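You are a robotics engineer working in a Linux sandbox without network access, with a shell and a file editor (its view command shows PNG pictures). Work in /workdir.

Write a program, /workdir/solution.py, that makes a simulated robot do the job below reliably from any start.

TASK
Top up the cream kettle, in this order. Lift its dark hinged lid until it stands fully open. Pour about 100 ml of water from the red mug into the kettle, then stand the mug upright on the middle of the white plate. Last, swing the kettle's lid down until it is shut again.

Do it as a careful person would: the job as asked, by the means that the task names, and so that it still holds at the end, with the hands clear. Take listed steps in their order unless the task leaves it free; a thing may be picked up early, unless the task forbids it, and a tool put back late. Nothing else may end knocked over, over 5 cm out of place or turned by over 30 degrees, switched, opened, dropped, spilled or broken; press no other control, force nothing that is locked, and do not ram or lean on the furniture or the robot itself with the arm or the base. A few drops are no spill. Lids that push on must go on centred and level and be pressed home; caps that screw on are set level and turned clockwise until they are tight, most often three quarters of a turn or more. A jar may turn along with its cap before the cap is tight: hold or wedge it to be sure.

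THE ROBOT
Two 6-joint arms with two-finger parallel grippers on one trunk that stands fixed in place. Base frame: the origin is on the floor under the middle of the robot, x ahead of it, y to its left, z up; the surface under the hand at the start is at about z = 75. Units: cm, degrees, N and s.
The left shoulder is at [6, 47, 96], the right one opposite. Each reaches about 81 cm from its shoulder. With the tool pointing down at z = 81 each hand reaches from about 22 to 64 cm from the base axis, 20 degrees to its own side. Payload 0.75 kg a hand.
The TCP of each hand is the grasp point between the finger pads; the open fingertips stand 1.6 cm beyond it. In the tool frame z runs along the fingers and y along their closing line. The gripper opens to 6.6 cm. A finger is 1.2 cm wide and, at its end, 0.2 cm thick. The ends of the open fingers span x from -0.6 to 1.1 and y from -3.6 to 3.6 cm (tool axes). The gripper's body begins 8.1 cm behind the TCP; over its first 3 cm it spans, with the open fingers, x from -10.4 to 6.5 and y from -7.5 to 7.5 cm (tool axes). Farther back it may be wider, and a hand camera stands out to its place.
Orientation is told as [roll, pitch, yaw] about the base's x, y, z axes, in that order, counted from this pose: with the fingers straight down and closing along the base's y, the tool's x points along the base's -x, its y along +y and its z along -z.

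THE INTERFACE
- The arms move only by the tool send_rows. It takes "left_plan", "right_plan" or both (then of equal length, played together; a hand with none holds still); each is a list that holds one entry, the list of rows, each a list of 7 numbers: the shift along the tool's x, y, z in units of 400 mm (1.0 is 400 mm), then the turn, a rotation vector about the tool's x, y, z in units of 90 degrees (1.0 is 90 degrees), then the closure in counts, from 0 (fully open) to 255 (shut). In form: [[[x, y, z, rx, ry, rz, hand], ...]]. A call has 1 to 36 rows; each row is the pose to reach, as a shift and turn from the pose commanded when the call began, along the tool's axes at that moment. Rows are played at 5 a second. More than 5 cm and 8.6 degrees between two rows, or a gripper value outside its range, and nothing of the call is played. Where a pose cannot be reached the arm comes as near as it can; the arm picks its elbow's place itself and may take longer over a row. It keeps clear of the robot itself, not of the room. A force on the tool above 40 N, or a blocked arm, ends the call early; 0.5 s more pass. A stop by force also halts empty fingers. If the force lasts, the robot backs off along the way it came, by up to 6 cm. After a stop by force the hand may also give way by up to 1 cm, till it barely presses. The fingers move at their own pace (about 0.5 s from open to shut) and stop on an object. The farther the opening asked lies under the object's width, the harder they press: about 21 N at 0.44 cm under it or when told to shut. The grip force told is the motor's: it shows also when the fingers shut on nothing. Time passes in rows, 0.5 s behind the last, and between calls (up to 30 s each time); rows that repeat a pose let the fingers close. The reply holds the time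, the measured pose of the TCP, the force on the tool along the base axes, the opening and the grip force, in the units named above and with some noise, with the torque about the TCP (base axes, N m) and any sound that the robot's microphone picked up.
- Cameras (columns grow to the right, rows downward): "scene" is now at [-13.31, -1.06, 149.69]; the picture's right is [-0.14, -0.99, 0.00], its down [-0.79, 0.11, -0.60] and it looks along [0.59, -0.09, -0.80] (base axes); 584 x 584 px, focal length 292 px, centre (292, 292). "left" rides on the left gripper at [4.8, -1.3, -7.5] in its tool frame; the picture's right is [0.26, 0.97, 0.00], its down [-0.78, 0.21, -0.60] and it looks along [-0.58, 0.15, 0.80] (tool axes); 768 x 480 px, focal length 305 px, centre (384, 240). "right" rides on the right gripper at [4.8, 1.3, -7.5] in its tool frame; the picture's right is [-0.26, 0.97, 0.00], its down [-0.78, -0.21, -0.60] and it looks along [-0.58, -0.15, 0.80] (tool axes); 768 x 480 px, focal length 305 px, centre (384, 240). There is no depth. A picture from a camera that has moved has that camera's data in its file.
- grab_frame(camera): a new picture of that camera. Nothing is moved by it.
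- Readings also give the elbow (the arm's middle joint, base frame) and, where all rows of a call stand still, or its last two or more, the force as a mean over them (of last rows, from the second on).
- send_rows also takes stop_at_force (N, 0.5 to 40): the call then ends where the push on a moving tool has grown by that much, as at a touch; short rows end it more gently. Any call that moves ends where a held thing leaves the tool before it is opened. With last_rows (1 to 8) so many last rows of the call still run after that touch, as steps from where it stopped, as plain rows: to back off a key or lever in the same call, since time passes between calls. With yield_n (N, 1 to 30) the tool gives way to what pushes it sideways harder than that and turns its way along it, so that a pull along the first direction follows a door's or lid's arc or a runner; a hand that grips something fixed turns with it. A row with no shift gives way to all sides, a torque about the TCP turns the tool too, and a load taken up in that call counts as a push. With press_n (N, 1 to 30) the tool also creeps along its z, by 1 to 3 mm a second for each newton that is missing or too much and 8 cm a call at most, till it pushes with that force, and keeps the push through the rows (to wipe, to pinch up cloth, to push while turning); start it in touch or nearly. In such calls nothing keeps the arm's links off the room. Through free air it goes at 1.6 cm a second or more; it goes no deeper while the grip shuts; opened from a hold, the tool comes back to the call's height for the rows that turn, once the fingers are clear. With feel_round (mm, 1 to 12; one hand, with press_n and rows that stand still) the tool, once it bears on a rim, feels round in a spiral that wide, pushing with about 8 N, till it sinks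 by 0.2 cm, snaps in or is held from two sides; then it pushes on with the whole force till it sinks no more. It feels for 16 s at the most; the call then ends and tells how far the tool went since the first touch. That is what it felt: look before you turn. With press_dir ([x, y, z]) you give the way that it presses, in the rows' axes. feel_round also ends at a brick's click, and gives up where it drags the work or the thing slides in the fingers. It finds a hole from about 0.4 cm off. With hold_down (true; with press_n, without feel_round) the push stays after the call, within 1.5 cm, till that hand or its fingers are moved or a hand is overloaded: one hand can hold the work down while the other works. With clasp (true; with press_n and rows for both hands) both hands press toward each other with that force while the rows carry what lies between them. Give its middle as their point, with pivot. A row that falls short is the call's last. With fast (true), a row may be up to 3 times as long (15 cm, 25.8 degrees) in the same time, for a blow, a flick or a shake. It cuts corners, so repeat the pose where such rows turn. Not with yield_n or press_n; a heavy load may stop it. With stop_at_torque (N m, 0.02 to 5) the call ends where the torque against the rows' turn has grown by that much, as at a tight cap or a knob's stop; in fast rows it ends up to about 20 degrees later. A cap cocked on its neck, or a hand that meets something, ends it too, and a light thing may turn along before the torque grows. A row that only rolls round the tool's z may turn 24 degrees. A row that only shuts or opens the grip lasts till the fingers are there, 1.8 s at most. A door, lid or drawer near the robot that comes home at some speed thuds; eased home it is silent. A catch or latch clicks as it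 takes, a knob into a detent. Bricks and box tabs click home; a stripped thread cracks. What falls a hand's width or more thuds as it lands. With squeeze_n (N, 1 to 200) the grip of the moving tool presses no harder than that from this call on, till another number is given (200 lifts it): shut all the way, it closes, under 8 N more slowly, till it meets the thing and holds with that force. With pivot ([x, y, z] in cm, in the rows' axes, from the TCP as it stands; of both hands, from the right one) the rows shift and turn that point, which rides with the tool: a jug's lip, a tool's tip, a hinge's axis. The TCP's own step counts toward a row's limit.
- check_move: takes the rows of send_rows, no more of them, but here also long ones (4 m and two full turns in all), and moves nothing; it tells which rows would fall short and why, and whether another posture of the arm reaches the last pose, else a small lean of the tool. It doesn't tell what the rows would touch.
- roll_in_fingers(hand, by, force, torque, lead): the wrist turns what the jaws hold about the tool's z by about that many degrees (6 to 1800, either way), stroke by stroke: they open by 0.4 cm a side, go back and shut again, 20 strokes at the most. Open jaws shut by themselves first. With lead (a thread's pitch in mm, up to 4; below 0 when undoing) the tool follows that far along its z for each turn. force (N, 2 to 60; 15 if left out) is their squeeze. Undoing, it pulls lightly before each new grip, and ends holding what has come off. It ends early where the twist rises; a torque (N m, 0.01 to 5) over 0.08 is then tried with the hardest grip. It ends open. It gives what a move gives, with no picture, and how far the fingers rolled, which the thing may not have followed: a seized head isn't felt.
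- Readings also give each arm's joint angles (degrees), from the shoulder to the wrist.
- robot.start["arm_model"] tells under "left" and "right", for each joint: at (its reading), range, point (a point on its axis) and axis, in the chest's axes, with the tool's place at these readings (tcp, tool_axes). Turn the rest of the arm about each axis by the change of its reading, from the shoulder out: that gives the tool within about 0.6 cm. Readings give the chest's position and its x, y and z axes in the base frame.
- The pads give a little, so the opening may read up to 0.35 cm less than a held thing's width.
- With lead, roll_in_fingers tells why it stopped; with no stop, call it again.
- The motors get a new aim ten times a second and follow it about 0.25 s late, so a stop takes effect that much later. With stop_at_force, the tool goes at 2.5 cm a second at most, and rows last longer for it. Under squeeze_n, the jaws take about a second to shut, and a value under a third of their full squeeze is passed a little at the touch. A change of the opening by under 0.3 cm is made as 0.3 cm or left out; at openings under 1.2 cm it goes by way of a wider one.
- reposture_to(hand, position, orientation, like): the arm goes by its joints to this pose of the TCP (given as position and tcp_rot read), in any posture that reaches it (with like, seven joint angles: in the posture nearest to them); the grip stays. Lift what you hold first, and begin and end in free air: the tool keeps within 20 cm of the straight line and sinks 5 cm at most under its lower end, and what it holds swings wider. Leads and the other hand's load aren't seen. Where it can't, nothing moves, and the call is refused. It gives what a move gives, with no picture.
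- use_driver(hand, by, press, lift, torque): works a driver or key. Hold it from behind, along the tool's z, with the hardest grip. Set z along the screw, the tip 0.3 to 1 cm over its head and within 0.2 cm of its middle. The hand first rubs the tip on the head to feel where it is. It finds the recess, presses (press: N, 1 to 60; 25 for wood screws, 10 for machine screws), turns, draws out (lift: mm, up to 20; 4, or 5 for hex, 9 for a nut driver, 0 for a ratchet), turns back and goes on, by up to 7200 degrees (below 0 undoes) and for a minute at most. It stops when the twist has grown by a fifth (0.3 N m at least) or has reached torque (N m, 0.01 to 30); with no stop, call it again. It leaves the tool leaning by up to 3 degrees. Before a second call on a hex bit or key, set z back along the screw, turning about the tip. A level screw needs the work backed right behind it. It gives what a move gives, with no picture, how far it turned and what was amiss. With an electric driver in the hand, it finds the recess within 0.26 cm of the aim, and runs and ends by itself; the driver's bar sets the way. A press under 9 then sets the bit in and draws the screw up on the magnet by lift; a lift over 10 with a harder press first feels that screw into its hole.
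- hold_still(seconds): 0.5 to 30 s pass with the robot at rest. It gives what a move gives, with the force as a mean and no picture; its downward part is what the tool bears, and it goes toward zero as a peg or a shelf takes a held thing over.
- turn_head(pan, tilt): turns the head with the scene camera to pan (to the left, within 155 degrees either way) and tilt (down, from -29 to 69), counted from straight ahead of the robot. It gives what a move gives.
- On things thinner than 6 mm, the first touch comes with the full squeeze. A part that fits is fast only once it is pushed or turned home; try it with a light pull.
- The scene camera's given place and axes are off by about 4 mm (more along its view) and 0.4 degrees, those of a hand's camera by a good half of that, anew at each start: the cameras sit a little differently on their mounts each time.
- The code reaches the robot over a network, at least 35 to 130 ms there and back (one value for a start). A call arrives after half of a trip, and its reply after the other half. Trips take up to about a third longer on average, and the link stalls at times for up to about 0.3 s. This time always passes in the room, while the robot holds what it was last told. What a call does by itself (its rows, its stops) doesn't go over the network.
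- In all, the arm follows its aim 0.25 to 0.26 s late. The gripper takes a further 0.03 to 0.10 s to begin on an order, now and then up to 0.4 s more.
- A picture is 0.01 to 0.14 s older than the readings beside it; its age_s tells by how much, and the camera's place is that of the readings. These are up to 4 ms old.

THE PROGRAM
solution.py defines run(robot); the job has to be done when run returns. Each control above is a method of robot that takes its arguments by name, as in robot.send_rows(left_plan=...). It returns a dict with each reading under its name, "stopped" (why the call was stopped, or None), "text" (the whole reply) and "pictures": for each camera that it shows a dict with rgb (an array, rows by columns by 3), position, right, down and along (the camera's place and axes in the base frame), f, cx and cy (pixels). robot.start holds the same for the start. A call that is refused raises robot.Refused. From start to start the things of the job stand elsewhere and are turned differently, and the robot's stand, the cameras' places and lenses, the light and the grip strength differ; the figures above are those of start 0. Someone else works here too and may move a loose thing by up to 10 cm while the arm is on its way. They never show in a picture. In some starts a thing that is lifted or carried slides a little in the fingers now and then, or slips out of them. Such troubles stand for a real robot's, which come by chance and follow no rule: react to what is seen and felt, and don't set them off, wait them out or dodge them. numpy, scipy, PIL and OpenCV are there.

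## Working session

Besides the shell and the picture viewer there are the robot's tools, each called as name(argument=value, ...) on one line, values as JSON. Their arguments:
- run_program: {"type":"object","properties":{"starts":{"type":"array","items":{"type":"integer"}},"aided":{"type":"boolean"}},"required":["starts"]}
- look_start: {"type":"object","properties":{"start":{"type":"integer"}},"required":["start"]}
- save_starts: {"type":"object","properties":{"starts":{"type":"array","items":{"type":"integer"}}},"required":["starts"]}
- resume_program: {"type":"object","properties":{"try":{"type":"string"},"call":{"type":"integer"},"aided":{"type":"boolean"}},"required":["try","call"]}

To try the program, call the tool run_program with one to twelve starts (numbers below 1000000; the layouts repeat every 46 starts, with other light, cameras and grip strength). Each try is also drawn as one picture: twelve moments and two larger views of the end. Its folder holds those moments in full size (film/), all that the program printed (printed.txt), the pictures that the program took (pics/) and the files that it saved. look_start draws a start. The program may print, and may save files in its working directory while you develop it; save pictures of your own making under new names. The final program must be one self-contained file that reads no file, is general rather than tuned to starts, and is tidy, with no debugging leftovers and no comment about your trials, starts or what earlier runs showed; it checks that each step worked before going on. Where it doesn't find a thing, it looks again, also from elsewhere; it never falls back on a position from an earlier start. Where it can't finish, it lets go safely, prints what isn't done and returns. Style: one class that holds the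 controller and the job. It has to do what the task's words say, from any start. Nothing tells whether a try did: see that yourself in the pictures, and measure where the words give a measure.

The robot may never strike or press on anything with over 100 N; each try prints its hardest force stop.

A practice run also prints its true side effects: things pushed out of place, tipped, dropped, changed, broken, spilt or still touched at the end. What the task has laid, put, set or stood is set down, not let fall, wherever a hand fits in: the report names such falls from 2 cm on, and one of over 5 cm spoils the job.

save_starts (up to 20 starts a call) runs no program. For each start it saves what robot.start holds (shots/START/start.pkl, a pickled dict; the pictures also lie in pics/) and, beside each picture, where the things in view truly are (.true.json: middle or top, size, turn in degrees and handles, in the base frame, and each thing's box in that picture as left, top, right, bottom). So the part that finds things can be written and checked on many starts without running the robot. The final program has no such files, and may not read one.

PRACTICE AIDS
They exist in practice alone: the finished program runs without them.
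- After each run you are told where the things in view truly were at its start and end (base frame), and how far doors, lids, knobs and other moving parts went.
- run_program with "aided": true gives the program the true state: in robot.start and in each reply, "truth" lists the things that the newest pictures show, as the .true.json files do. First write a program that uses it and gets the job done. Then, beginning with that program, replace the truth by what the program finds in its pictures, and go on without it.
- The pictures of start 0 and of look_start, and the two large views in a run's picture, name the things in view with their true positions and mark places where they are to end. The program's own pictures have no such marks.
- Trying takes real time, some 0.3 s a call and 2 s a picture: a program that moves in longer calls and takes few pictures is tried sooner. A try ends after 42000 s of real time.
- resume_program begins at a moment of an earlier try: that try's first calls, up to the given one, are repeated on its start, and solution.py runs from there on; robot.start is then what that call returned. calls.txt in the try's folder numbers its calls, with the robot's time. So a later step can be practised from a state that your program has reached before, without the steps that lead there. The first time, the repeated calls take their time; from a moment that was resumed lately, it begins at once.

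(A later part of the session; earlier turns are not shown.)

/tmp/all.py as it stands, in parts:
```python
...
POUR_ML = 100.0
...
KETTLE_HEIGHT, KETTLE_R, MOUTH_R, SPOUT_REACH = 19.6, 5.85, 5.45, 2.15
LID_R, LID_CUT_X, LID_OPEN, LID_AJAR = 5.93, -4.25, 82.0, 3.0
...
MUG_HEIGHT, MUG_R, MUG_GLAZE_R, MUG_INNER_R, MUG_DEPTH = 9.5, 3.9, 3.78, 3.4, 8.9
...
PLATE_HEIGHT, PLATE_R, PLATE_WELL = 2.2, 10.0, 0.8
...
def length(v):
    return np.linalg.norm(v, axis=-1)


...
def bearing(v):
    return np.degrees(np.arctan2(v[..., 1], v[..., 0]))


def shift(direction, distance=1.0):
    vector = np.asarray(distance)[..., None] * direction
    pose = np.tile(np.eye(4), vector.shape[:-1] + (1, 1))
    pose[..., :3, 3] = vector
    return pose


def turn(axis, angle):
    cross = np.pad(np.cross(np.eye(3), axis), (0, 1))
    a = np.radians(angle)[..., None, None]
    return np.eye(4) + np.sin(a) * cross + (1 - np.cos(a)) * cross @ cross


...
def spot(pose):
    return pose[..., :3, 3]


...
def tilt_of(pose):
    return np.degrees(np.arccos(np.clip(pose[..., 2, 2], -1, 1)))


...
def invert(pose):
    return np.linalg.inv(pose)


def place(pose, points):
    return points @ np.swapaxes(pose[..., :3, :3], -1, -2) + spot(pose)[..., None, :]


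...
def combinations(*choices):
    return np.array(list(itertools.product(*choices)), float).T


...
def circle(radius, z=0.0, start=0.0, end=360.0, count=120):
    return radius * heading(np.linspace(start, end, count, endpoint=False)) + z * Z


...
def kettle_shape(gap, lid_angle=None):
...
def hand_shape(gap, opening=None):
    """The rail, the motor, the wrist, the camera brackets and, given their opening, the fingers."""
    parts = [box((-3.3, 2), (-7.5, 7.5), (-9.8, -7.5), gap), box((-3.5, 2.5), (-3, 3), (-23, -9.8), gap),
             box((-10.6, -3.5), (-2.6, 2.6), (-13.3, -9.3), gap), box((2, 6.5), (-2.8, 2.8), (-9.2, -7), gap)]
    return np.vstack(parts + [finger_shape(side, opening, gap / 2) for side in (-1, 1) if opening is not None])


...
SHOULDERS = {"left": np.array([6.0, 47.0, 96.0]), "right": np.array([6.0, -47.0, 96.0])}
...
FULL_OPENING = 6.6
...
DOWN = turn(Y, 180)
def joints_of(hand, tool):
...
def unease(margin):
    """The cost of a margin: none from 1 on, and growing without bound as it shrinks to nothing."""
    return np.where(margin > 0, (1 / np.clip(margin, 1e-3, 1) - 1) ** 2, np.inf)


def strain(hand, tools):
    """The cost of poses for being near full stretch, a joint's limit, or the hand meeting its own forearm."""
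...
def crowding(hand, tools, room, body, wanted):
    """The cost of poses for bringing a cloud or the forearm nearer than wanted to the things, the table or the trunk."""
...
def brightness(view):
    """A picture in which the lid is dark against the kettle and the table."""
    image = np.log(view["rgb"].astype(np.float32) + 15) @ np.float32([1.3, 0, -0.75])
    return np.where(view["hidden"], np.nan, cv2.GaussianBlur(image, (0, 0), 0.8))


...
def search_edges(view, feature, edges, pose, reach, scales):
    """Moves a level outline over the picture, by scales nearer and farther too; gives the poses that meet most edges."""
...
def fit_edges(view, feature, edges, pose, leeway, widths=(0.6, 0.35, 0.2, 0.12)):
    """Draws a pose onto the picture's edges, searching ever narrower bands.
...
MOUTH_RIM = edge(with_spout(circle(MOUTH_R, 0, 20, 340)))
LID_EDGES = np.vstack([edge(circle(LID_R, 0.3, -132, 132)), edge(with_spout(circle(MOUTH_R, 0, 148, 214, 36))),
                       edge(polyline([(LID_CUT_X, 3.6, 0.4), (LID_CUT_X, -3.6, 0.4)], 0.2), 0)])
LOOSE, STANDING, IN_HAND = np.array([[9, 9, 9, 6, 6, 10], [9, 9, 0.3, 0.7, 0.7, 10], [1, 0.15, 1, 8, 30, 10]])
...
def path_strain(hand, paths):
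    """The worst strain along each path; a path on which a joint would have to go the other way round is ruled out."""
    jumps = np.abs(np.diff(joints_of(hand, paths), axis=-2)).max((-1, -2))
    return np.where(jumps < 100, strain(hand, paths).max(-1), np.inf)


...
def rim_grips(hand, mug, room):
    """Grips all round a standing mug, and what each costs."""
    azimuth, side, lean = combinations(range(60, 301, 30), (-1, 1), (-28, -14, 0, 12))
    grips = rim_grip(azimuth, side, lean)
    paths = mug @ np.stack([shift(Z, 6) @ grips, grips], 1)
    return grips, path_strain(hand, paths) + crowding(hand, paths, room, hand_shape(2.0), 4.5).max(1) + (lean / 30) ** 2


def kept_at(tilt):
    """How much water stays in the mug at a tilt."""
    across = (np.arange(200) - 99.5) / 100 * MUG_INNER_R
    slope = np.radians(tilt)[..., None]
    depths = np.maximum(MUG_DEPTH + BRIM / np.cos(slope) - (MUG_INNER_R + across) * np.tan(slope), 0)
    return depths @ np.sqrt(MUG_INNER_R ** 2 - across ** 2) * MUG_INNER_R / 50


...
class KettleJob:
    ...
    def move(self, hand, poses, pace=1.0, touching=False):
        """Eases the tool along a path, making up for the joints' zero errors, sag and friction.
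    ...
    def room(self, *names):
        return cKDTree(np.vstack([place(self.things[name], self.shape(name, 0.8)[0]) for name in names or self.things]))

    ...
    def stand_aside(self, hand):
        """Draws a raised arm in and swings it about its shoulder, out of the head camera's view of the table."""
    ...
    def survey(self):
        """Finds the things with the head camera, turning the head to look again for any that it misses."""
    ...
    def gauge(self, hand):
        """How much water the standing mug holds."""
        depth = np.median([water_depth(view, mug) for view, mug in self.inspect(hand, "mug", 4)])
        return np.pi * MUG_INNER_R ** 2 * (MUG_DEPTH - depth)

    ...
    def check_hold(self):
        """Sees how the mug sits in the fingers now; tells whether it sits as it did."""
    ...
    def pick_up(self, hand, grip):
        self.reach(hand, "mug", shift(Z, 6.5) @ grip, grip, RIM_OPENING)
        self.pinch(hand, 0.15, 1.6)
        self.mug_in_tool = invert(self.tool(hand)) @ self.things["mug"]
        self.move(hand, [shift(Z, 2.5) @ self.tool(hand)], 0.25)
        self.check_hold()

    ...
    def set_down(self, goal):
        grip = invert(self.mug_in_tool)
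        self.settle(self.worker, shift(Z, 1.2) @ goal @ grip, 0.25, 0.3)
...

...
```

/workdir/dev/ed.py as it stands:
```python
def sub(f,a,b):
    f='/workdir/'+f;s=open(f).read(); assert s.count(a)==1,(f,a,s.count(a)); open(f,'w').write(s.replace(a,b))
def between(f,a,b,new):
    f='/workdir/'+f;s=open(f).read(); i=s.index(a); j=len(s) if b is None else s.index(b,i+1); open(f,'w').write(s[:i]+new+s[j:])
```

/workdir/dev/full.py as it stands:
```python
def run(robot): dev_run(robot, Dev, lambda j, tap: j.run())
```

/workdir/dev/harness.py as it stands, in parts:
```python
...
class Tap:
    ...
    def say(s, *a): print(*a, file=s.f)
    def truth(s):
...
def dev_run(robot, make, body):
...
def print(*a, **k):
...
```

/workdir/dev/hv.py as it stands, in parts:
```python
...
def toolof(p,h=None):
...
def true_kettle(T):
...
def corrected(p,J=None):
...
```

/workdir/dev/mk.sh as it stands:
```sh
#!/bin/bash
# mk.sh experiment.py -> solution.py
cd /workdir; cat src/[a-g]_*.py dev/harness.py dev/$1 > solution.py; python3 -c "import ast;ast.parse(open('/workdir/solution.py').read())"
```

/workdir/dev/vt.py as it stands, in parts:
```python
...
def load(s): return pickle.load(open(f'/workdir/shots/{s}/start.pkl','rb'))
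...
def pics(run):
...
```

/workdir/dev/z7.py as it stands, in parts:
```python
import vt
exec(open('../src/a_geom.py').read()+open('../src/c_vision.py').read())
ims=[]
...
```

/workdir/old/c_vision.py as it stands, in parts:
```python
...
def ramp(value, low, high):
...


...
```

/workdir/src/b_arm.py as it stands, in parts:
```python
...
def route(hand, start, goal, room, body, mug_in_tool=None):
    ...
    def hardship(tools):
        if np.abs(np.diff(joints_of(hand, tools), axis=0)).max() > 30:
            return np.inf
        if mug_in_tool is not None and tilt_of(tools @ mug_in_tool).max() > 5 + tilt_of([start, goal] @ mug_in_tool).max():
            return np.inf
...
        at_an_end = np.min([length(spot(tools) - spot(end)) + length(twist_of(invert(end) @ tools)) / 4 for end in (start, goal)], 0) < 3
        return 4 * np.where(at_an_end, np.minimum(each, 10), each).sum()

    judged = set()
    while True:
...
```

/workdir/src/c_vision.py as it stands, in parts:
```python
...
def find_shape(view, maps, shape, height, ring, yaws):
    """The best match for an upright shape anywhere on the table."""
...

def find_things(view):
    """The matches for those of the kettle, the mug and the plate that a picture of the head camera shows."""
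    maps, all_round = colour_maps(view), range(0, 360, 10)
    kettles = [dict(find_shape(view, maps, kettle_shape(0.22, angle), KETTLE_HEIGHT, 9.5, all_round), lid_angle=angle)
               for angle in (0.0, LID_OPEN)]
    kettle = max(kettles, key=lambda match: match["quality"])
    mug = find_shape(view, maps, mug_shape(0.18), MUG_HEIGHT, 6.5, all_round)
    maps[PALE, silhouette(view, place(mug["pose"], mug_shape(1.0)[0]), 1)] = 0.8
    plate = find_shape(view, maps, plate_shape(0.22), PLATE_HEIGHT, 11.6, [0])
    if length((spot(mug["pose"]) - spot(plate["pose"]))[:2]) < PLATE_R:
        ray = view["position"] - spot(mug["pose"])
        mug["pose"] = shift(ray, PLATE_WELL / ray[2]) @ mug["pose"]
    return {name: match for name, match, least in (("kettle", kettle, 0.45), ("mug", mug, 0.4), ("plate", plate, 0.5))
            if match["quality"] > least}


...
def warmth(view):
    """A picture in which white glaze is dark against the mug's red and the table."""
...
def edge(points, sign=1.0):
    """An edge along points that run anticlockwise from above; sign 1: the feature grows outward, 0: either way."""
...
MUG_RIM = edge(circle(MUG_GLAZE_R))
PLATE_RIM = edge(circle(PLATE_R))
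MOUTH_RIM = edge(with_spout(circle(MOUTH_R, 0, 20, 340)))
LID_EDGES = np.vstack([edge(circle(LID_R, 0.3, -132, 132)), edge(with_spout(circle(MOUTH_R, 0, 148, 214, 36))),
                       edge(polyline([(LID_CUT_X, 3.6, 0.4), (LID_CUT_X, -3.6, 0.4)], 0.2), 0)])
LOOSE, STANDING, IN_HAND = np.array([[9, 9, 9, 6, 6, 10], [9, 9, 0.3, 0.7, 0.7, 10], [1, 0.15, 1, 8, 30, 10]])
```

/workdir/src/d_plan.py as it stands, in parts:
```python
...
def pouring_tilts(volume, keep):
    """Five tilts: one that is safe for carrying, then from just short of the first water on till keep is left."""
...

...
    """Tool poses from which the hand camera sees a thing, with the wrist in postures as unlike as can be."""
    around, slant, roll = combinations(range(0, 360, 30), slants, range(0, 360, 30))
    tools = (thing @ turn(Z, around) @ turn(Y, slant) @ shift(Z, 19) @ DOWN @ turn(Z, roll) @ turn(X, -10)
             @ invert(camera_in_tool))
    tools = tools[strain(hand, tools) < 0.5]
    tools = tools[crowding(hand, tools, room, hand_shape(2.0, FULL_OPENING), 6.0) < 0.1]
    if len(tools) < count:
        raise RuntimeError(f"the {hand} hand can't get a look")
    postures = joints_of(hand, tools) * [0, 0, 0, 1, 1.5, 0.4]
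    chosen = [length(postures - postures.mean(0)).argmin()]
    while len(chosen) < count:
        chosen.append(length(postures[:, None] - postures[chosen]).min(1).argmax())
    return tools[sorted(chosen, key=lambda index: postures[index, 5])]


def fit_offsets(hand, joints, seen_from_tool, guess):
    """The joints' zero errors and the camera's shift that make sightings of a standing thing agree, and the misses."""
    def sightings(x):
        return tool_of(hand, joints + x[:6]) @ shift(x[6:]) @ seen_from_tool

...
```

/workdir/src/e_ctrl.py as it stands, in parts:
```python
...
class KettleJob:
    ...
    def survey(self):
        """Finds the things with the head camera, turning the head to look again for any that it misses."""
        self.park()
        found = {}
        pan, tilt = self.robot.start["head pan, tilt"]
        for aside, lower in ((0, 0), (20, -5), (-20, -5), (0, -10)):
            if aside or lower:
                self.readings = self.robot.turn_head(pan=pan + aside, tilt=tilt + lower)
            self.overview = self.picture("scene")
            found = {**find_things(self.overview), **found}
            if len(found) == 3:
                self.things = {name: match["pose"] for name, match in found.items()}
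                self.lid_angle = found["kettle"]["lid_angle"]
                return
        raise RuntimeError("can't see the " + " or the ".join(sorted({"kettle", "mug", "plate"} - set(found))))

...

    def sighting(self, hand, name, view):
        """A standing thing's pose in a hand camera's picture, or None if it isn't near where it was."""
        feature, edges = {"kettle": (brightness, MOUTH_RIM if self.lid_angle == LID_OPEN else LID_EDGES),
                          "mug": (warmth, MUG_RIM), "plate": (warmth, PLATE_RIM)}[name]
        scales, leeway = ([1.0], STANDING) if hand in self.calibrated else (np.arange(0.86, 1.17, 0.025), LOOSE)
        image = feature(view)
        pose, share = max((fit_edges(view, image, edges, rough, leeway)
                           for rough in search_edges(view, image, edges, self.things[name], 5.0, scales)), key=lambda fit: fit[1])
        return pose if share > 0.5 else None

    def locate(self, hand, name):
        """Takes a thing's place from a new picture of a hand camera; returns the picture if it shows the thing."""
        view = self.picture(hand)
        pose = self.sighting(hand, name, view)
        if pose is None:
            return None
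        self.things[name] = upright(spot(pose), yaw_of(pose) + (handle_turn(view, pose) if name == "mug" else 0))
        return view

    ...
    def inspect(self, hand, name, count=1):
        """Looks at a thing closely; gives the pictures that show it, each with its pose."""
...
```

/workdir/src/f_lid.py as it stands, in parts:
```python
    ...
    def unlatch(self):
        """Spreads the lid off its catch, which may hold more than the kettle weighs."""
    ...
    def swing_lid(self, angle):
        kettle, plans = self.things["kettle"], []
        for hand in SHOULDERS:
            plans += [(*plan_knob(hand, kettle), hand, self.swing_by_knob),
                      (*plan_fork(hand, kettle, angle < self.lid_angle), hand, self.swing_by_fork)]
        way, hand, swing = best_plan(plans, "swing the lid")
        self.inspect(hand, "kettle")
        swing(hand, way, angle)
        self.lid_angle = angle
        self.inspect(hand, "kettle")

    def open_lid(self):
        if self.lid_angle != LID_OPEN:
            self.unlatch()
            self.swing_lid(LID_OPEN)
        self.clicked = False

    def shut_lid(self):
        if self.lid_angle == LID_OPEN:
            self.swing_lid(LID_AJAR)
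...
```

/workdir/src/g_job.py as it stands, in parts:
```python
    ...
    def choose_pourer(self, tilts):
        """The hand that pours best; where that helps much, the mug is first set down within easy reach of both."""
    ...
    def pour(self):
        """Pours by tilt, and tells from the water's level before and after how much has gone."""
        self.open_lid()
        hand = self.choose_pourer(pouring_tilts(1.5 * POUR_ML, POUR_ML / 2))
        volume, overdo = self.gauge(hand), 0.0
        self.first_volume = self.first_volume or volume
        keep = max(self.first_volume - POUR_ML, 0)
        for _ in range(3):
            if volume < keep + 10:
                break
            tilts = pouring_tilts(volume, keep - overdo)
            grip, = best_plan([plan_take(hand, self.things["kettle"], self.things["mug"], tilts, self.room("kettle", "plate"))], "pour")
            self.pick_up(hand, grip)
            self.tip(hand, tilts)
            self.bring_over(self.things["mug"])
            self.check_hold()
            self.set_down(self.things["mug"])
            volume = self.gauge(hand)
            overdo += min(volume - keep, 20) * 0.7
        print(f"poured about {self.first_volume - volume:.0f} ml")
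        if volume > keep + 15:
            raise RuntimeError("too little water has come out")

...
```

```bash
cd /workdir/dev; cat > q4.py <<'E'
from hv import *
import os
for run in sys.argv[1:]:
    o=[]
    for q in vt.pics(run):
        if q['cam']=='scene' or 'viewpoints' in q['tag'] or 'visit' in q['tag'] or q['cam'] not in q['job']['calibrated']: continue
        J=q['job'];p=corrected(q);K=J['things']['kettle']
        if length(spot(K)-p['position'])>22 or J['holder'] or (spot(K)-p['position'])@p['along']<8: continue
        f=brightness(p)
        sh=[max(fit_edges(p,f,E,r,STANDING)[1] for r in search_edges(p,f,E,K,5.,[1.])) for E in (LID_EDGES,MOUTH_RIM)]
        o.append(f"{q['T']['kettle lid']['now']:.0f}: {sh[0]:.2f}/{sh[1]:.2f}")
    if o: print(run,' | '.join(o))
E
python3 q4.py 015_start1 015_start33 018_start4 018_start14
```

```text
015_start1 -0: 0.76/0.43 | -0: 0.84/0.49 | 3: 0.78/0.46 | 82: 0.45/0.96 | 82: 0.55/0.98 | 82: 0.44/0.87 | 3: 0.77/0.45 | 3: 0.79/0.54
015_start33 -0: 0.81/0.48 | -0: 0.83/0.43 | -0: 0.84/0.38 | -0: 0.73/0.38 | -0: 0.77/0.35 | -0: 0.63/0.36 | -0: 0.84/0.42 | -0: 0.84/0.50
018_start4 -0: 0.85/0.44 | -0: 0.58/0.38 | 3: 0.71/0.53
018_start14 -0: 0.69/0.44 | -0: 0.72/0.61 | 3: 0.65/0.49
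```

```bash
cd /workdir/dev; cat > t9.py <<'E'
from hv import *
S=vt.load(0);cam={}
for h in SHOULDERS:
    p=S['pictures'][h];P=np.eye(4);P[:3]=np.column_stack([p[k] for k in ('right','down','along','position')]);cam[h]=invert(toolof({'last':S},h))@P
if __name__=='__main__':
  for s in (2,3,4,5,7,8,10,12,13,15,18,20,21,22,29,34):
    K=true_kettle(vt.truth(s));room=cKDTree(place(K,kettle_shape(.8,82)[0]));o=[]
    for h in SHOULDERS:
        around,slant,roll=combinations(range(0,360,15),(10,25,40,55),range(0,360,30))
        cams=K@turn(Z,around)@turn(Y,slant)@shift(Z,19)@DOWN@turn(Z,roll)@turn(X,-10);tools=cams@invert(cam[h])
        ok=strain(h,tools)<.5
        if ok.any(): ok[ok]=crowding(h,tools[ok],room,hand_shape(2.,6.6),6.)<.1
        sight=np.linspace(spot(cams),spot(K),20)[:-3];gap=room.query(sight)[0].min(0)
        o.append(f'{h[0]} {ok.sum()} clear {(ok&(gap>1)).sum()} {(ok&(gap>2)).sum()} {sorted(set(slant[ok&(gap>1)].astype(int).tolist()))}')
    print(s,*o)
E
python3 t9.py
```

```text
2 l 1 clear 1 1 [40] r 3 clear 3 3 [40]
3 l 0 clear 0 0 [] r 0 clear 0 0 []
4 l 9 clear 9 9 [25, 40] r 0 clear 0 0 []
5 l 1 clear 1 1 [40] r 33 clear 33 29 [25, 40, 55]
7 l 3 clear 3 3 [25, 40] r 0 clear 0 0 []
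8 l 20 clear 20 18 [25, 40, 55] r 0 clear 0 0 []
10 l 0 clear 0 0 [] r 0 clear 0 0 []
12 l 10 clear 10 9 [25, 40, 55] r 22 clear 22 20 [25, 40, 55]
13 l 5 clear 5 5 [25, 40] r 16 clear 16 16 [25, 40]
15 l 14 clear 14 13 [25, 40, 55] r 46 clear 46 40 [10, 25, 40, 55]
18 l 0 clear 0 0 [] r 3 clear 3 3 [40]
20 l 13 clear 13 12 [25, 40, 55] r 31 clear 31 29 [25, 40, 55]
21 l 0 clear 0 0 [] r 8 clear 8 8 [25, 40]
22 l 14 clear 14 13 [25, 40, 55] r 36 clear 36 33 [25, 40, 55]
29 l 8 clear 8 7 [40, 55] r 0 clear 0 0 []
34 l 0 clear 0 0 [] r 0 clear 0 0 []
```

```bash
cd /workdir/dev; python3 - <<'E'
from ed import *
between('src/d_plan.py','def viewpoints','    postures =','''def viewpoints(hand, thing, camera_in_tool, room, slants, count):
    """Tool poses from which the hand camera sees a thing well, with the wrist in postures as unlike as can be."""
    around, slant, distance, roll, higher, aside = combinations(range(0, 360, 20), slants, (16, 19, 24), range(0, 360, 30),
                                                                (0, 10, 20), (-22, 0, 22))
    cameras = (thing @ turn(Z, around) @ turn(Y, slant) @ shift(Z, distance) @ DOWN @ turn(Z, roll)
               @ turn(Y, aside) @ turn(X, -higher))
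    tools = cameras @ invert(camera_in_tool)
    sight_lines = np.linspace(spot(cameras), spot(thing), 14)[:-3]
    costs = (strain(hand, tools) + np.abs(distance - 19) / 7 + np.abs(higher - 10) / 16 + np.abs(aside) / 35
             + ramp(slant, 40, 70) + unease(ramp(room.query(sight_lines, distance_upper_bound=3)[0].min(0), 0.8, 2)))
    body, good = hand_shape(2.5, FULL_OPENING), np.zeros(0, int)
    for low, high in ((0, 0.45), (0.45, 1), (1, 1.6), (1.6, 2.5), (2.5, 5)):
        if len(good) < 3 * count:
            batch = (costs >= low) & (costs < high)
            costs[batch] += crowding(hand, tools[batch], room, body, 6.0)
            good = np.flatnonzero(costs < high)
    if len(good) < count:
        raise RuntimeError(f"the {hand} hand can't get a look")
    tools = tools[good]
''')
sub('src/d_plan.py','''    body, good = hand_shape(2.5, FULL_OPENING), np.zeros(0, int)
    for low, high in ((0, 0.45), (0.45, 1), (1, 1.6), (1.6, 2.5), (2.5, 5)):
        if len(good) < 3 * count:
            batch = (costs >= low) & (costs < high)
            costs[batch] += crowding(hand, tools[batch], room, body, 6.0)
            good = np.flatnonzero(costs < high)
    if len(good) < count:
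        raise RuntimeError(f"the {hand} hand can't get a look")
    tools = tools[good]
''','''    for limit in (0.4, 1, 1.6, 2.5, 5):
        good = costs < limit
        good[good] = costs[good] + crowding(hand, tools[good], room, hand_shape(2.5, FULL_OPENING), 6.0) < limit
        if good.sum() > 3 * (count - 1):
            break
    tools = tools[good]
    if len(tools) < count:
        raise RuntimeError(f"the {hand} hand can't get a look")
''')
sub('src/c_vision.py','''    kettles = [dict(find_shape(view, maps, kettle_shape(0.22, angle), KETTLE_HEIGHT, 9.5, all_round), lid_angle=angle)
               for angle in (0.0, LID_OPEN)]
    kettle = max(kettles, key=lambda match: match["quality"])
''','''    kettle = find_shape(view, maps, kettle_shape(0.22, 0.0), KETTLE_HEIGHT, 9.5, all_round)
''')
sub('src/e_ctrl.py','''                self.lid_angle = found["kettle"]["lid_angle"]\n''','')
between('src/e_ctrl.py','    def sighting','    def locate','''    def sighting(self, hand, name, view):
        """A standing thing's pose in a hand camera's picture, or None if it isn't near where it was.

        The kettle shows either its lid or its open mouth, which tells how the lid stands.
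        """
        image = brightness(view) if name == "kettle" else warmth(view)
        scales, leeway = ([1.0], STANDING) if hand in self.calibrated else (np.arange(0.86, 1.17, 0.025), LOOSE)
        pose, share, outline = max(((*fit_edges(view, image, edges, rough, leeway), edges) for edges in OUTLINES[name]
                                    for rough in search_edges(view, image, edges, self.things[name], 5.0, scales)),
                                   key=lambda fit: fit[1])
        if share < 0.55:
            return None
        if name == "kettle" and hand in self.calibrated:
            self.lid_angle = LID_OPEN if outline is MOUTH_RIM else min(self.lid_angle, LID_AJAR)
        return pose

''')
sub('src/c_vision.py','LOOSE, STANDING','OUTLINES = {"kettle": [LID_EDGES, MOUTH_RIM], "mug": [MUG_RIM], "plate": [edge(circle(PLATE_R))]}\nLOOSE, STANDING')
sub('src/c_vision.py','PLATE_RIM = edge(circle(PLATE_R))\n','')
sub('src/e_ctrl.py','''        scales, leeway = ([1.0], STANDING) if hand in self.calibrated else (np.arange(0.86, 1.17, 0.025), LOOSE)
''','''        outlines, scales, leeway = OUTLINES[name], [1.0], STANDING
        if hand not in self.calibrated:
            outlines, scales, leeway = outlines[:1], np.arange(0.86, 1.17, 0.025), LOOSE
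''')
sub('src/e_ctrl.py','for edges in OUTLINES[name]\n','for edges in outlines\n')
sub('src/e_ctrl.py','if name == "kettle" and hand in self.calibrated:','if name == "kettle":')
sub('src/f_lid.py','''        swing(hand, way, angle)
        self.lid_angle = angle
        self.inspect(hand, "kettle")
''','''        if self.lid_angle == angle:
            return
        try:
            swing(hand, way, angle)
        finally:
            self.lid_angle = LID_OPEN  # keep clear of it till it has been seen
        self.inspect(hand, "kettle")
        if self.lid_angle != angle:
            raise RuntimeError("the lid didn't follow the hand")
''')
sub('src/f_lid.py','''        if self.lid_angle != LID_OPEN:
            self.unlatch()
            self.swing_lid(LID_OPEN)
''','''        if self.lid_angle != LID_OPEN:
            self.unlatch()
        self.swing_lid(LID_OPEN)
''')
sub('src/g_job.py','''        self.open_lid()
        hand = self.choose_pourer(pouring_tilts(1.5 * POUR_ML, POUR_ML / 2))
''','''        if self.lid_angle != LID_OPEN:
            self.open_lid()
        hand = self.choose_pourer(pouring_tilts(1.5 * POUR_ML, POUR_ML / 2))
        self.inspect(hand, "kettle")
        if self.lid_angle != LID_OPEN:
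            raise RuntimeError("the lid has fallen shut")
''')
E
cat > t10.py <<'E'
from t9 import *
for s in (0,2,3,5,7,10,18,21,34):
    K=true_kettle(vt.truth(s));room=cKDTree(place(K,kettle_shape(.8,82)[0]));t0=time.time()
    try:
        V=viewpoints('left',K,cam['left'],room,(10,25,40,55),1)[0];C=V@cam['left'];q=spot(invert(C)@K)
        print(s,spot(invert(K)@C),np.degrees(np.arctan(q[:2]/q[2])).round(),joints_of('left',V).round(),round(time.time()-t0,1))
    except RuntimeError as e: print(s,e)
E
python3 t10.py; ./mk.sh full.py
```

```text
0 [-6.11 10.58 14.55] [  0. -10.] [-67.  21.  81.  45.  91.  26.] 0.2
2 [-6.11 10.58 14.55] [  0. -10.] [ -51.   30.   60.   30.   74. -145.] 0.2
3 [ 1.76 -9.99 21.75] [-0.  0.] [-31.  24.  58.  -0.  66. 151.] 0.4
5 [-6.11 10.58 14.55] [ -0. -10.] [ -61.   34.   54.   29.   74. -140.] 0.2
7 [-6.15  5.16 17.22] [ -0. -10.] [ -41.   26.   61.   18.   75. -152.] 0.2
10 [ -2.12 -12.03  14.55] [ 22. -10.] [ -3.  42.  58. -72.  67. -55.] 0.2
18 [-2.68 15.19 18.39] [  0. -10.] [ -53.   28.   56.   24.   72. -128.] 0.2
21 [-2.12 12.03 14.55] [-22. -10.] [-60.  39.  63.  74.  53.  86.] 0.2
34 [  2.12 -12.03  14.55] [ -0. -20.] [ -1.  39.  53. -49.  98. -19.] 0.4
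```

run_program(starts=[0,28], aided=true)

```text
start 0: the program ran to its end; ended at 634 s after 221 calls; force stops 0; side effects: none; picture: runs/019_start0/film.png
truly, at the start (base frame, cm): kettle lid middle [41.9, 14.1, 94.9], turned to -0.0 degrees (shut 0.0, open 82.0); mug middle [26.6, -8.6, 79.7], turned -177.0 degrees; kettle middle [43.5, 16.4, 84.8], turned 57.0 degrees; side plate middle [30.5, -35.9, 76.1], turned 103.0 degrees
truly, at the end (base frame, cm): kettle lid middle [42.5, 14.5, 94.9], turned to -0.0 degrees (shut 0.0, open 82.0); mug middle [28.5, -36.0, 80.2], turned -173.0 degrees; kettle middle [44.0, 16.8, 84.8], turned 57.0 degrees; side plate middle [30.5, -35.9, 76.1], turned 103.0 degrees; lid middle [52.0, 37.0, 85.3], turned -80.0 degrees; teaspoon middle [30.0, 65.0, 75.7], turned -90.0 degrees; dial middle [50.0, 74.5, 79.8], turned to 0.0 degrees (shut 0.0, open 355.0); choc spread jar middle [52.0, 37.0, 80.5], turned -80.0 degrees; kitchen timer middle [50.0, 74.5, 76.7], turned -75.0 degrees
truly, parts that move: kettle lid turns from 0 (shut) to 82 (open) degrees: -0 at the start, -0 to 82 on the way, -0 at the end; dial turns from 0 (shut) to 355 (open) degrees: 0 at the start, 0 to 0 on the way, 0 at the end; kettle switch turns from 0 (shut) to 14 (open) degrees: -0 at the start, -0 to -0 on the way, 0 at the end
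poured about 100 ml
done

start 28: the program ran to its end; ended at 676 s after 243 calls; force stops 0; side effects: spilled 12 ml or g; something was spilt; picture: runs/019_start28/film.png
truly, at the start (base frame, cm): kettle lid middle [54.5, 34.9, 94.9], turned to -0.0 degrees (shut 0.0, open 82.0); mug middle [41.8, 7.1, 79.7], turned 80.0 degrees; kettle middle [57.3, 34.2, 84.8], turned -13.0 degrees; side plate middle [37.6, -13.9, 76.1], turned 159.0 degrees
truly, at the end (base frame, cm): kettle lid middle [54.5, 34.9, 94.9], turned to -0.0 degrees (shut 0.0, open 82.0); mug middle [37.8, -12.5, 80.2], turned 78.0 degrees; kettle middle [57.3, 34.2, 84.8], turned -13.0 degrees; side plate middle [37.6, -13.9, 76.1], turned 159.0 degrees; lid middle [62.0, 57.0, 85.3], turned -80.0 degrees
truly, parts that move: kettle lid turns from 0 (shut) to 82 (open) degrees: -0 at the start, -0 to 82 on the way, -0 at the end; kettle switch turns from 0 (shut) to 14 (open) degrees: -0 at the start, -0 to -0 on the way, 0 at the end; kitchen scale tare button slides from 0 (shut) to 2 (open) mm: -0 at the start, -0 to -0 on the way, -0 at the end
trouble: the left arm was stopped: stopped in row 9 (left hand): the held thing left the tool; the commanded pose is now the measured one
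poured about 98 ml
done
```

```bash
cd /workdir; cat > dev/sm.sh <<'E'
#!/bin/bash
# sm.sh RUNPREFIX [regex]: summary lines
cd /workdir/runs; for r in $1*; do echo "## $r"; grep -E "^==|Error" $r/dev.txt | grep -E "${2:-.}" | sed -E 's/^== //; s/ +/ /g; s/\[ /[/g; s/\. / /g' | cut -c1-170; done
E
chmod +x dev/sm.sh; dev/sm.sh 019
```

```text
## 019_start0
survey lid 0.0 kettle [41.2 14.1 94.6] 58 q0.70 mug [28.2 -8.3 84.5] 180 q0.84 plate [30.3 -35.6 77.2] 0 q0.97
plan free the lid 0.0 right
CAL right [0.02 0.33 -0.24 -0.59 1.9 2.14] [0.18 0.12 0.21]
plan swing the lid 0.0 [160 10 10.] left swing_by_knob
CAL left [0.18 0.14 0.24 0.9 1.38 -0.99] [0.07 0.04 -0.05]
plan pour 1.3 0 left
gauge 146 [4.82 4.78 4.96 5.02]
plan pour 1.2
hold -1.6 [12.4 0 ] w 0.63 tilt 2.1 sh 0.72 4 err [-0.3 0.2 -0.3]
plan pour 0.9 [80 150 3.5 0 ]
hold -1.8 [10.3 -0.1] w 0.63 tilt 30.1 sh 0.88 32 err [0.1 0.6 -0.2]
confirm kettle [0.01 0.01]
hold -1.9 [8.8 -0.7] w 0.63 tilt 47.3 sh 0.94 48 err [0.1 0.5 0.1]
hold -2.0 [9 -0.] w 0.63 tilt 74.5 sh 1.00 76 err [-0.1 0.6 0.1]
hold -2.0 [8.2 -0.8] w 0.63 tilt 1.3 sh 0.90 2 err [-0.6 0.3 0.2]
gauge 45 [7.3 7.54 7.76 7.76]
PRINT poured about 100 ml
plan carry the mug 0.2
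hold -1.5 [-0.6 -1.6] w 0.4 tilt 2.7 sh 0.88 1 err [-0.5 -0.2 -0.1]
hold -1.5 [-0.3 -1.4] w 0.42 tilt 0.6 sh 0.99 2 err [-0.6 -0.2 -0.2]
confirm plate [0.03 0.04]
survey lid 82.0 kettle [41.6 14.1 94.6] 52 q0.70 mug [30.1 -35.3 85.3] -174 q0.73 plate [30.4 -35.6 77.2] 0 q0.87
plan swing the lid 0.0 [160 10 20.] left swing_by_knob
confirm kettle [0.01 0.01]
plan press the lid home 0.2 left
PRINT done
## 019_start28
survey lid 0.0 kettle [54.3 34.1 94.6] -12 q0.74 mug [41.7 4.5 84.5] 80 q0.79 plate [37.8 -14.8 77.2] 0 q0.99
plan free the lid 0.0 left
CAL left [0.1 -0.02 -0.14 -2.58 -0.28 1.33] [-0.16 -0.04 0.08]
plan swing the lid 2.5 left swing_by_fork
plan pour 0.4 0 left
gauge 147 [4.88 4.86 4.78 4.86]
plan pour 0.5
hold -2.0 [-15 -2.8] w 0.42 tilt 3.2 sh 0.90 1 err [-0.2 -0.2 -0.1]
plan pour 0.3 [90 285 3.5 0 ]
PRINT trouble: the left arm was stopped: stopped in row 9 (left hand): the held thing left the tool; the commanded pose is now the measured one
survey lid 82.0 kettle [54.4 34.1 94.6] -12 q0.73 mug [39.2 6.5 84.5] 86 q0.75 plate [37.8 -14.8 77.2] 0 q0.99
plan pour 0.4 0 left
gauge 137 [5.16 5.18 5.04 5.1 ]
plan pour 0.5
hold -1.6 [-16.2 -1.2] w 0.39 tilt 2.7 sh 0.93 1 err [-0.4 -0.1 0.1]
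plan pour 0.3 [90 285 3.5 0 ]
hold -1.6 [-13.1 0.1] w 0.39 tilt 33.1 sh 0.94 33 err [-0.4 -0.7 0.3]
confirm kettle [0.02 0.04]
hold -1.6 [-12.6 0.2] w 0.36 tilt 49.0 sh 0.92 49 err [-0.4 -0.7 0.2]
hold -1.4 [-11.6 1.1] w 0.36 tilt 76.2 sh 0.86 75 err [-0.4 -0.5 0.3]
hold -1.4 [-12.5 1.5] w 0.36 tilt 0.9 sh 0.89 1 err [-0.5 -0 0.1]
gauge 49 [7.6 7.58 7.42 7.52]
PRINT poured about 98 ml
CAL right [1.19 -0.04 -0.02 -2.98 -1.99 -0.77] [0.15 0.15 -0.08]
plan carry the mug 2.0
hold -1.6 [-24.4 -0.8] w 0.69 tilt 1.6 sh 0.95 1 err [0.6 0.2 -0 ]
hold -1.6 [-24.2 -0.8] w 0.63 tilt 0.5 sh 0.95 0 err [0.7 0.2 -0.1]
confirm plate [0.03 0.06]
survey lid 82.0 kettle [54.3 34.1 94.6] -12 q0.76 mug [38.8 -14.5 85.3] 172 q0.57 plate [37.9 -14.8 77.2] 0 q0.87
plan swing the lid 2.5 left swing_by_fork
confirm kettle [0.02 0.02]
plan press the lid home 0.2 left
PRINT done
```

```bash
cd /workdir
grep -B7 -A3 "left the tool" runs/019_start28/dev.txt | grep -v PIC | cut -c1-230 | head -14; grep -h "left the tool" runs/01[0-8]*/dev.txt | grep -v Runtime | cut -c1-230; cd dev; python3 - <<'E'
import pickle
L=pickle.load(open('/workdir/runs/019_start28/log.pkl','rb'))
for i,(t,r) in enumerate(L):
    if r.get('stopped'): print(i,r['text'][:300],r.get('heard'),len(r['args']['left_plan'][0]))
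E
tail -1 ../runs/019_start28/dev.txt; ls ../runs/019_start28; du -sh ../runs; df -h /workdir | tail -1
```

```text
82 reach>settle>move l t 210.5 [37.7  6.1 82.2] e [ 0.3  0.7 -0.7] F [ 3 -3  5] w 3.21 | lid 81.9 K [57.3,34.2,84.8] -13.0 0 M [41.8,7.1,79.7] 80.0 0 
83 reach>settle>move l t 211.6 [37.8  6.2 82.2] e [ 0.3  0.9 -0.8] F [ 6 -8 -5] w 3.21 | lid 81.9 K [57.3,34.2,84.8] -13.0 0 M [41.8,7.1,79.7] 80.0 0 
84 pick_up>pinch>grip l t 214.1 [37.7  6.3 82.1] e [ 0.3  0.9 -0.9] F [ 10 -11   0] w 0.42 | lid 81.9 K [57.3,34.2,84.8] -13.0 0 M [41.6,7.3,79.8] 81.0 2 
85 pour>pick_up>move l t 216.4 [37.6  6.7 83.5] e [ 0.2  1.  -1.3] F [ -1   0 -14] w 0.42 | lid 81.9 K [57.3,34.2,84.8] -13.0 0 M [41.5,7.8,81.2] 82.0 1 
== hold -2.0 [-15.   -2.8] w 0.42 tilt 3.2 sh 0.90 1 err [-0.2 -0.2 -0.1]
== plan pour 0.3 [ 90.  285.    3.5   0. ]
87 tip>travel>move l t 221.8 [36.6  8.9 91. ] e [ 1.2 -1.6 -8.5] F [-3  4 -2] w 0.0 | lid 81.9 K [57.3,34.2,84.8] -13.0 0 M [39.1,9.3,79.7] 82.0 0 {'stopped': 'stopped in row 9 (left hand): the held thing left the tool; the comman
== PRINT trouble: the left arm was stopped: stopped in row 9 (left hand): the held thing left the tool; the commanded pose is now the measured one
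88 come_clear>let_go>grip l t 224.2 [36.5  9.  91. ] e [ 0.3  0.7 -0.4] F [-9  8 -4] w 3.21 | lid 81.9 K [57.3,34.2,84.8] -13.0 0 M [39.1,9.3,79.7] 82.0 0 
89 come_clear>let_go>move l t 226.5 [37.6  9.4 97.3] e [ 0.4  0.9 -0.5] F [-2  0 -8] w 3.21 | lid 81.9 K [57.3,34.2,84.8] -13.0 0 M [39.1,9.3,79.7] 82.0 0 
90 park>travel>move l t 233.3 [ 34.   57.3 114.8] e [-0.6  1.  -0.2] F [-11  -5 -12] w 3.21 | lid 81.9 K [57.3,34.2,84.8] -13.0 0 M [39.1,9.3,79.7] 82.0 0 
94 body>move r t 250.7 [29.7 -5.4 91.5] e [0.4 0.9 1.9] F [-6 -6 -2] w 0.0 | lid -0.0 K [45.0,15.4,84.8] 96.0 0 M [29.1,-4.8,79.7] -63.0 0 {'stopped': 'stopped in row 18 (right hand): the held thing left the tool; the commanded po
121 body>move r t 283.9 [30.7 -9.2 88.1] e [ 0.7 -2.4  0.6] F [6 9 2] w 0.0 | lid -0.0 K [50.5,11.2,84.8] 65.0 0 M [32.3,-11.0,79.7] -77.0 0 {'stopped': 'stopped in row 10 (right hand): the held thing left the tool; the commanded 
33 body>swing_by_knob>move l t 87.2 [ 60.5  29.  102. ] e [-0.  -2.5 -0.3] F [8 0 2] w 0.0 | lid -0.0 K [62.8,28.5,84.8] 77.0 0 M [39.9,-8.9,79.7] -147.0 0 {'stopped': 'stopped in row 9 (left hand): the held thing left the tool; t
87 time_s: 221.8
left_position: [36.55, 8.94, 91.05]
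left_tcp_rot: [-7.4, -14.9, -96.6]
left_force: [-3.4, 3.6, -2.2]
left_moment: [-0.3, -0.25, 0.13]
left_gripper_width: 0.0
left_grip_force: 24.4
left_joint angles: [44.7, 27.2, 0.0, 81.8, 17.5, 68.6, -59.1]
left_elbow: [19.5, 33.59, 119.99]
right_posi None 17
cpu 88.97230742500001
calls.txt
dev.txt
film
film.png
log.pkl
pics
printed.txt
solution.py
1.5G	../runs
/dev/vda        252G  3.1G   79G   4% /
```

View /workdir/runs/019_start28/film.png

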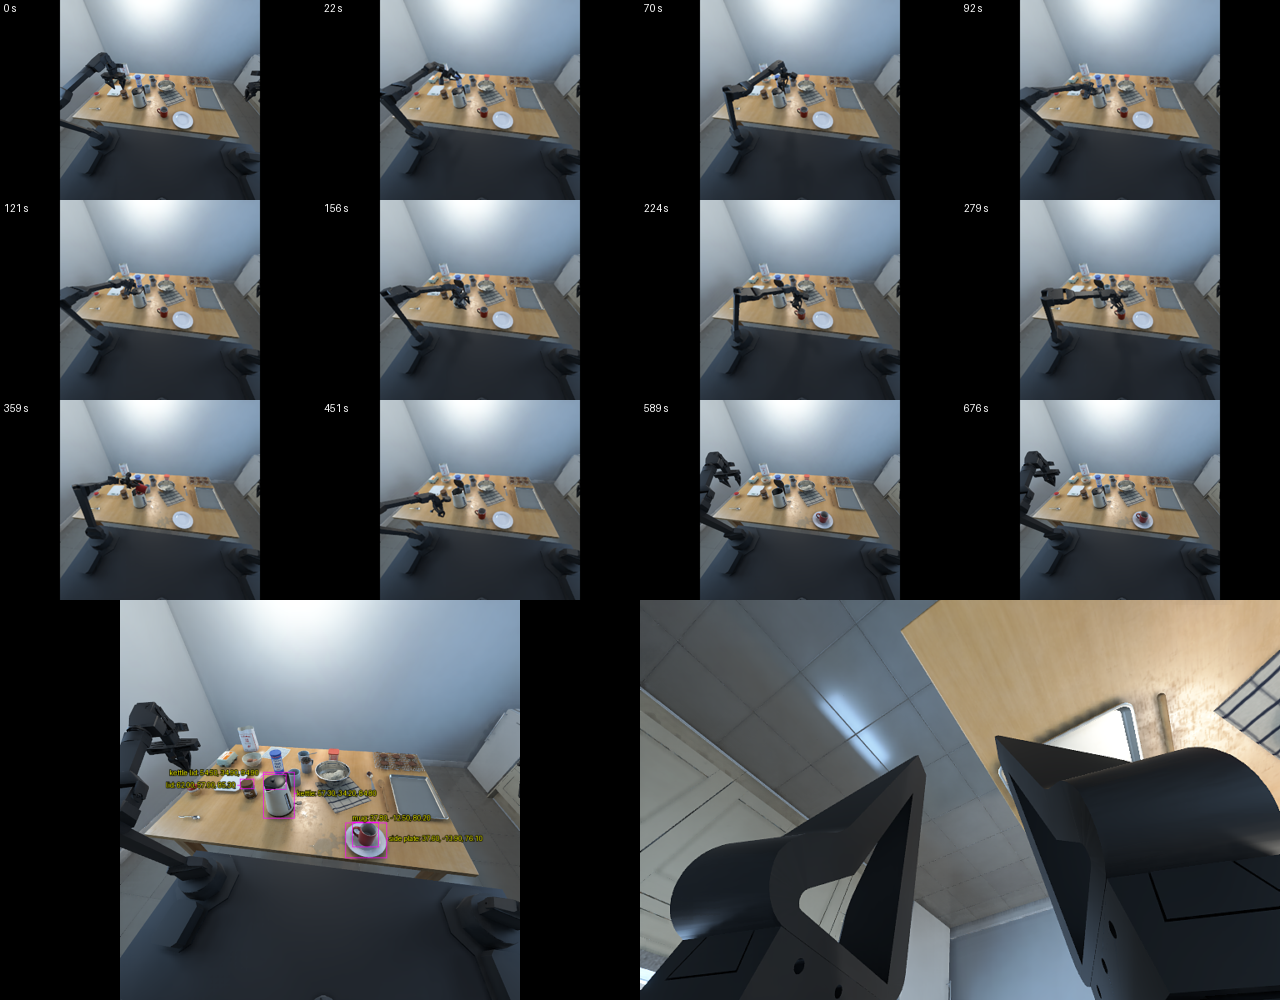

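```bash
cd /workdir/dev; python3 - <<'E'
from ed import *
sub('src/b_arm.py','''        if mug_in_tool is not None and tilt_of(tools @ mug_in_tool).max() > 5 + tilt_of([start, goal] @ mug_in_tool).max():
            return np.inf
        each = strain(hand, tools) + crowding(hand, tools, room, body, 5.0)
''','''        each = strain(hand, tools) + crowding(hand, tools, room, body, 5.0)
        if mug_in_tool is not None:
            tilts = tilt_of(tools @ mug_in_tool)
            each += np.where(tilts > 5 + tilt_of([start, goal] @ mug_in_tool).max(), np.inf, tilts / 30)
''')
E
cat > e14.py <<'E'
def body(j, tap):
    h = 'right'
    j.stand_aside('left'); j.stand_aside('right'); j.survey()
    v0 = j.gauge(h); m = j.things['mug']
    last = {-18: 70, -9: 76, -47: 81}[round(tap.start['right_position'][1])]
    G, c = rim_grips(h, m, j.room('kettle', 'plate')); lip = bearing(-spot(G))
    def T(lip, t): return m @ turn(Z, lip) @ shift(X, MUG_R + 6 * ramp(t, 0, 40)) @ shift(Z, 4) @ turn(Y, t) @ shift(X, -MUG_R) @ turn(Z, -lip)
    P = T(lip[:, None], np.array([0, 20, 40, 60, 82.])) @ G[:, None]
    c += path_strain(h, P) + crowding(h, P, j.room('kettle', 'plate'), hand_shape(2), 4).max(1); i = c.argmin(); tap.say('== cost', c[i])
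    j.pick_up(h, G[i]); j.move(h, T(lip[i], np.linspace(0, 47, 12)) @ invert(j.mug_in_tool), .3); j.check_hold()
    j.move(h, T(lip[i], np.linspace(47, last, 12)) @ invert(j.mug_in_tool), .16); j.check_hold()
    j.move(h, [T(lip[i], np.array(last * 1.)) @ invert(j.mug_in_tool)], .1); j.readings = tap.hold_still(seconds=3); j.check_hold()
    j.move(h, T(lip[i], np.linspace(last - 3, 0, 16)) @ invert(j.mug_in_tool), .4); j.check_hold(); j.set_down(m)
    print(last, v0, j.gauge(h), kept_at(np.array(last * 1.)))
def run(robot): dev_run(robot, Dev, body)
E
./mk.sh e14.py
```

```text
(no output)
```

run_program(starts=[20,13,9], aided=true)

```text
start 20: the program ran to its end; ended at 49 s after 15 calls; force stops 0; side effects: none; picture: runs/020_start20/film.png
truly, at the start (base frame, cm): kettle lid middle [49.3, 8.6, 94.9], turned to -0.0 degrees (shut 0.0, open 82.0); mug middle [34.1, -10.2, 79.7], turned -78.0 degrees; kettle middle [50.5, 11.2, 84.8], turned 65.0 degrees; side plate middle [33.6, -44.2, 76.1], turned -124.0 degrees
truly, at the end (base frame, cm): kettle lid middle [49.3, 8.6, 94.9], turned to -0.0 degrees (shut 0.0, open 82.0); mug middle [34.1, -10.2, 79.7], turned -78.0 degrees; kettle middle [50.5, 11.2, 84.8], turned 65.0 degrees; side plate middle [33.6, -44.2, 76.1], turned -124.0 degrees; teaspoon middle [35.0, 60.0, 75.7], turned -90.0 degrees; dial middle [55.0, 69.5, 79.8], turned to 0.0 degrees (shut 0.0, open 355.0); lid middle [57.0, 32.0, 85.3], turned -80.0 degrees
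truly, parts that move: kettle lid turns from 0 (shut) to 82 (open) degrees: -0 at the start, -0 to -0 on the way, -0 at the end; dial turns from 0 (shut) to 355 (open) degrees: 0 at the start, 0 to 0 on the way, 0 at the end
hand, s.offsets[hand], s.camera_shift[hand])
    ~~~~~~~~~~~~~~~~~^^^^^^
  File "solution.py", line 998, in calibrate
    for _ in self.visit(hand, name, 6):
             ~~~~~~~~~~^^^^^^^^^^^^^^^
  File "solution.py", line 989, in visit
    self.travel(hand, pose)
    ~~~~~~~~~~~^^^^^^^^^^^^
  File "solution.py", line 882, in travel
    self.move(hand, leg[1:], pace)
    ~~~~~~~~~^^^^^^^^^^^^^^^^^^^^^
  File "solution.py", line 859, in move
    self.send(hand, commands)
    ~~~~~~~~~^^^^^^^^^^^^^^^^
  File "solution.py", line 826, in send
    raise RuntimeError(f"the {hand} arm was stopped: {self.readings['stopped'] or 'out of reach'}")
RuntimeError: the right arm was stopped: out of reach

start 13: the program ran to its end; ended at 51 s after 16 calls; force stops 0; side effects: none; picture: runs/020_start13/film.png
truly, at the start (base frame, cm): kettle lid middle [45.2, 12.6, 94.9], turned to -0.0 degrees (shut 0.0, open 82.0); mug middle [28.9, -8.2, 79.7], turned -72.0 degrees; kettle middle [45.0, 15.4, 84.8], turned 96.0 degrees; side plate middle [29.6, -42.8, 76.1], turned -160.0 degrees
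truly, at the end (base frame, cm): kettle lid middle [45.2, 12.6, 94.9], turned to -0.0 degrees (shut 0.0, open 82.0); mug middle [28.9, -8.2, 79.7], turned -72.0 degrees; kettle middle [45.0, 15.4, 84.8], turned 96.0 degrees; side plate middle [29.6, -42.8, 76.1], turned -160.0 degrees; lid middle [52.0, 37.0, 85.3], turned -80.0 degrees; teaspoon middle [30.0, 65.0, 75.7], turned -90.0 degrees; dial middle [50.0, 74.5, 79.8], turned to 0.0 degrees (shut 0.0, open 355.0); choc spread jar middle [52.0, 37.0, 80.5], turned -80.0 degrees
truly, parts that move: kettle lid turns from 0 (shut) to 82 (open) degrees: -0 at the start, -0 to -0 on the way, -0 at the end; dial turns from 0 (shut) to 355 (open) degrees: 0 at the start, 0 to 0 on the way, 0 at the end
hand, s.offsets[hand], s.camera_shift[hand])
    ~~~~~~~~~~~~~~~~~^^^^^^
  File "solution.py", line 998, in calibrate
    for _ in self.visit(hand, name, 6):
             ~~~~~~~~~~^^^^^^^^^^^^^^^
  File "solution.py", line 989, in visit
    self.travel(hand, pose)
    ~~~~~~~~~~~^^^^^^^^^^^^
  File "solution.py", line 882, in travel
    self.move(hand, leg[1:], pace)
    ~~~~~~~~~^^^^^^^^^^^^^^^^^^^^^
  File "solution.py", line 859, in move
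    self.send(hand, commands)
    ~~~~~~~~~^^^^^^^^^^^^^^^^
  File "solution.py", line 826, in send
    raise RuntimeError(f"the {hand} arm was stopped: {self.readings['stopped'] or 'out of reach'}")
RuntimeError: the right arm was stopped: out of reach

start 9: the program ran to its end; ended at 305 s after 94 calls; force stops 0; side effects: spilled 99 ml or g; something was spilt; picture: runs/020_start9/film.png
truly, at the start (base frame, cm): kettle lid middle [49.9, 18.4, 94.9], turned to -0.0 degrees (shut 0.0, open 82.0); mug middle [31.5, -6.4, 79.7], turned 94.0 degrees; kettle middle [49.1, 21.1, 84.8], turned 108.0 degrees; side plate middle [30.2, -26.6, 76.1], turned -92.0 degrees; lid middle [52.0, 42.0, 85.3], turned -80.0 degrees
truly, at the end (base frame, cm): kettle lid middle [49.9, 18.4, 94.9], turned to -0.0 degrees (shut 0.0, open 82.0); mug middle [31.5, -6.3, 79.7], turned 95.0 degrees; kettle middle [49.1, 21.1, 84.8], turned 108.0 degrees; side plate middle [30.2, -26.6, 76.1], turned -92.0 degrees; checked tea towel middle [62.9, -15.6, 75.1], its own corners [[57.0, -34.5, 75.1], [56.9, -34.4, 75.3], [82.4, -18.5, 75.3], [82.5, -18.6, 75.1]], 51% lying open; lid middle [52.0, 42.0, 85.3], turned -80.0 degrees; teaspoon middle [30.0, 70.0, 75.7], turned -90.0 degrees; choc spread jar middle [52.0, 42.0, 80.5], turned -80.0 degrees; steel mixing bowl middle [72.6, -8.5, 80.2], turned -90.0 degrees
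truly, parts that move: kettle lid turns from 0 (shut) to 82 (open) degrees: -0 at the start, -0 to -0 on the way, -0 at the end; kettle switch turns from 0 (shut) to 14 (open) degrees: -0 at the start, -0 to -0 on the way, -0 at the end
81 135.46170531160743 27.60077641737828 23.442631001426943
```

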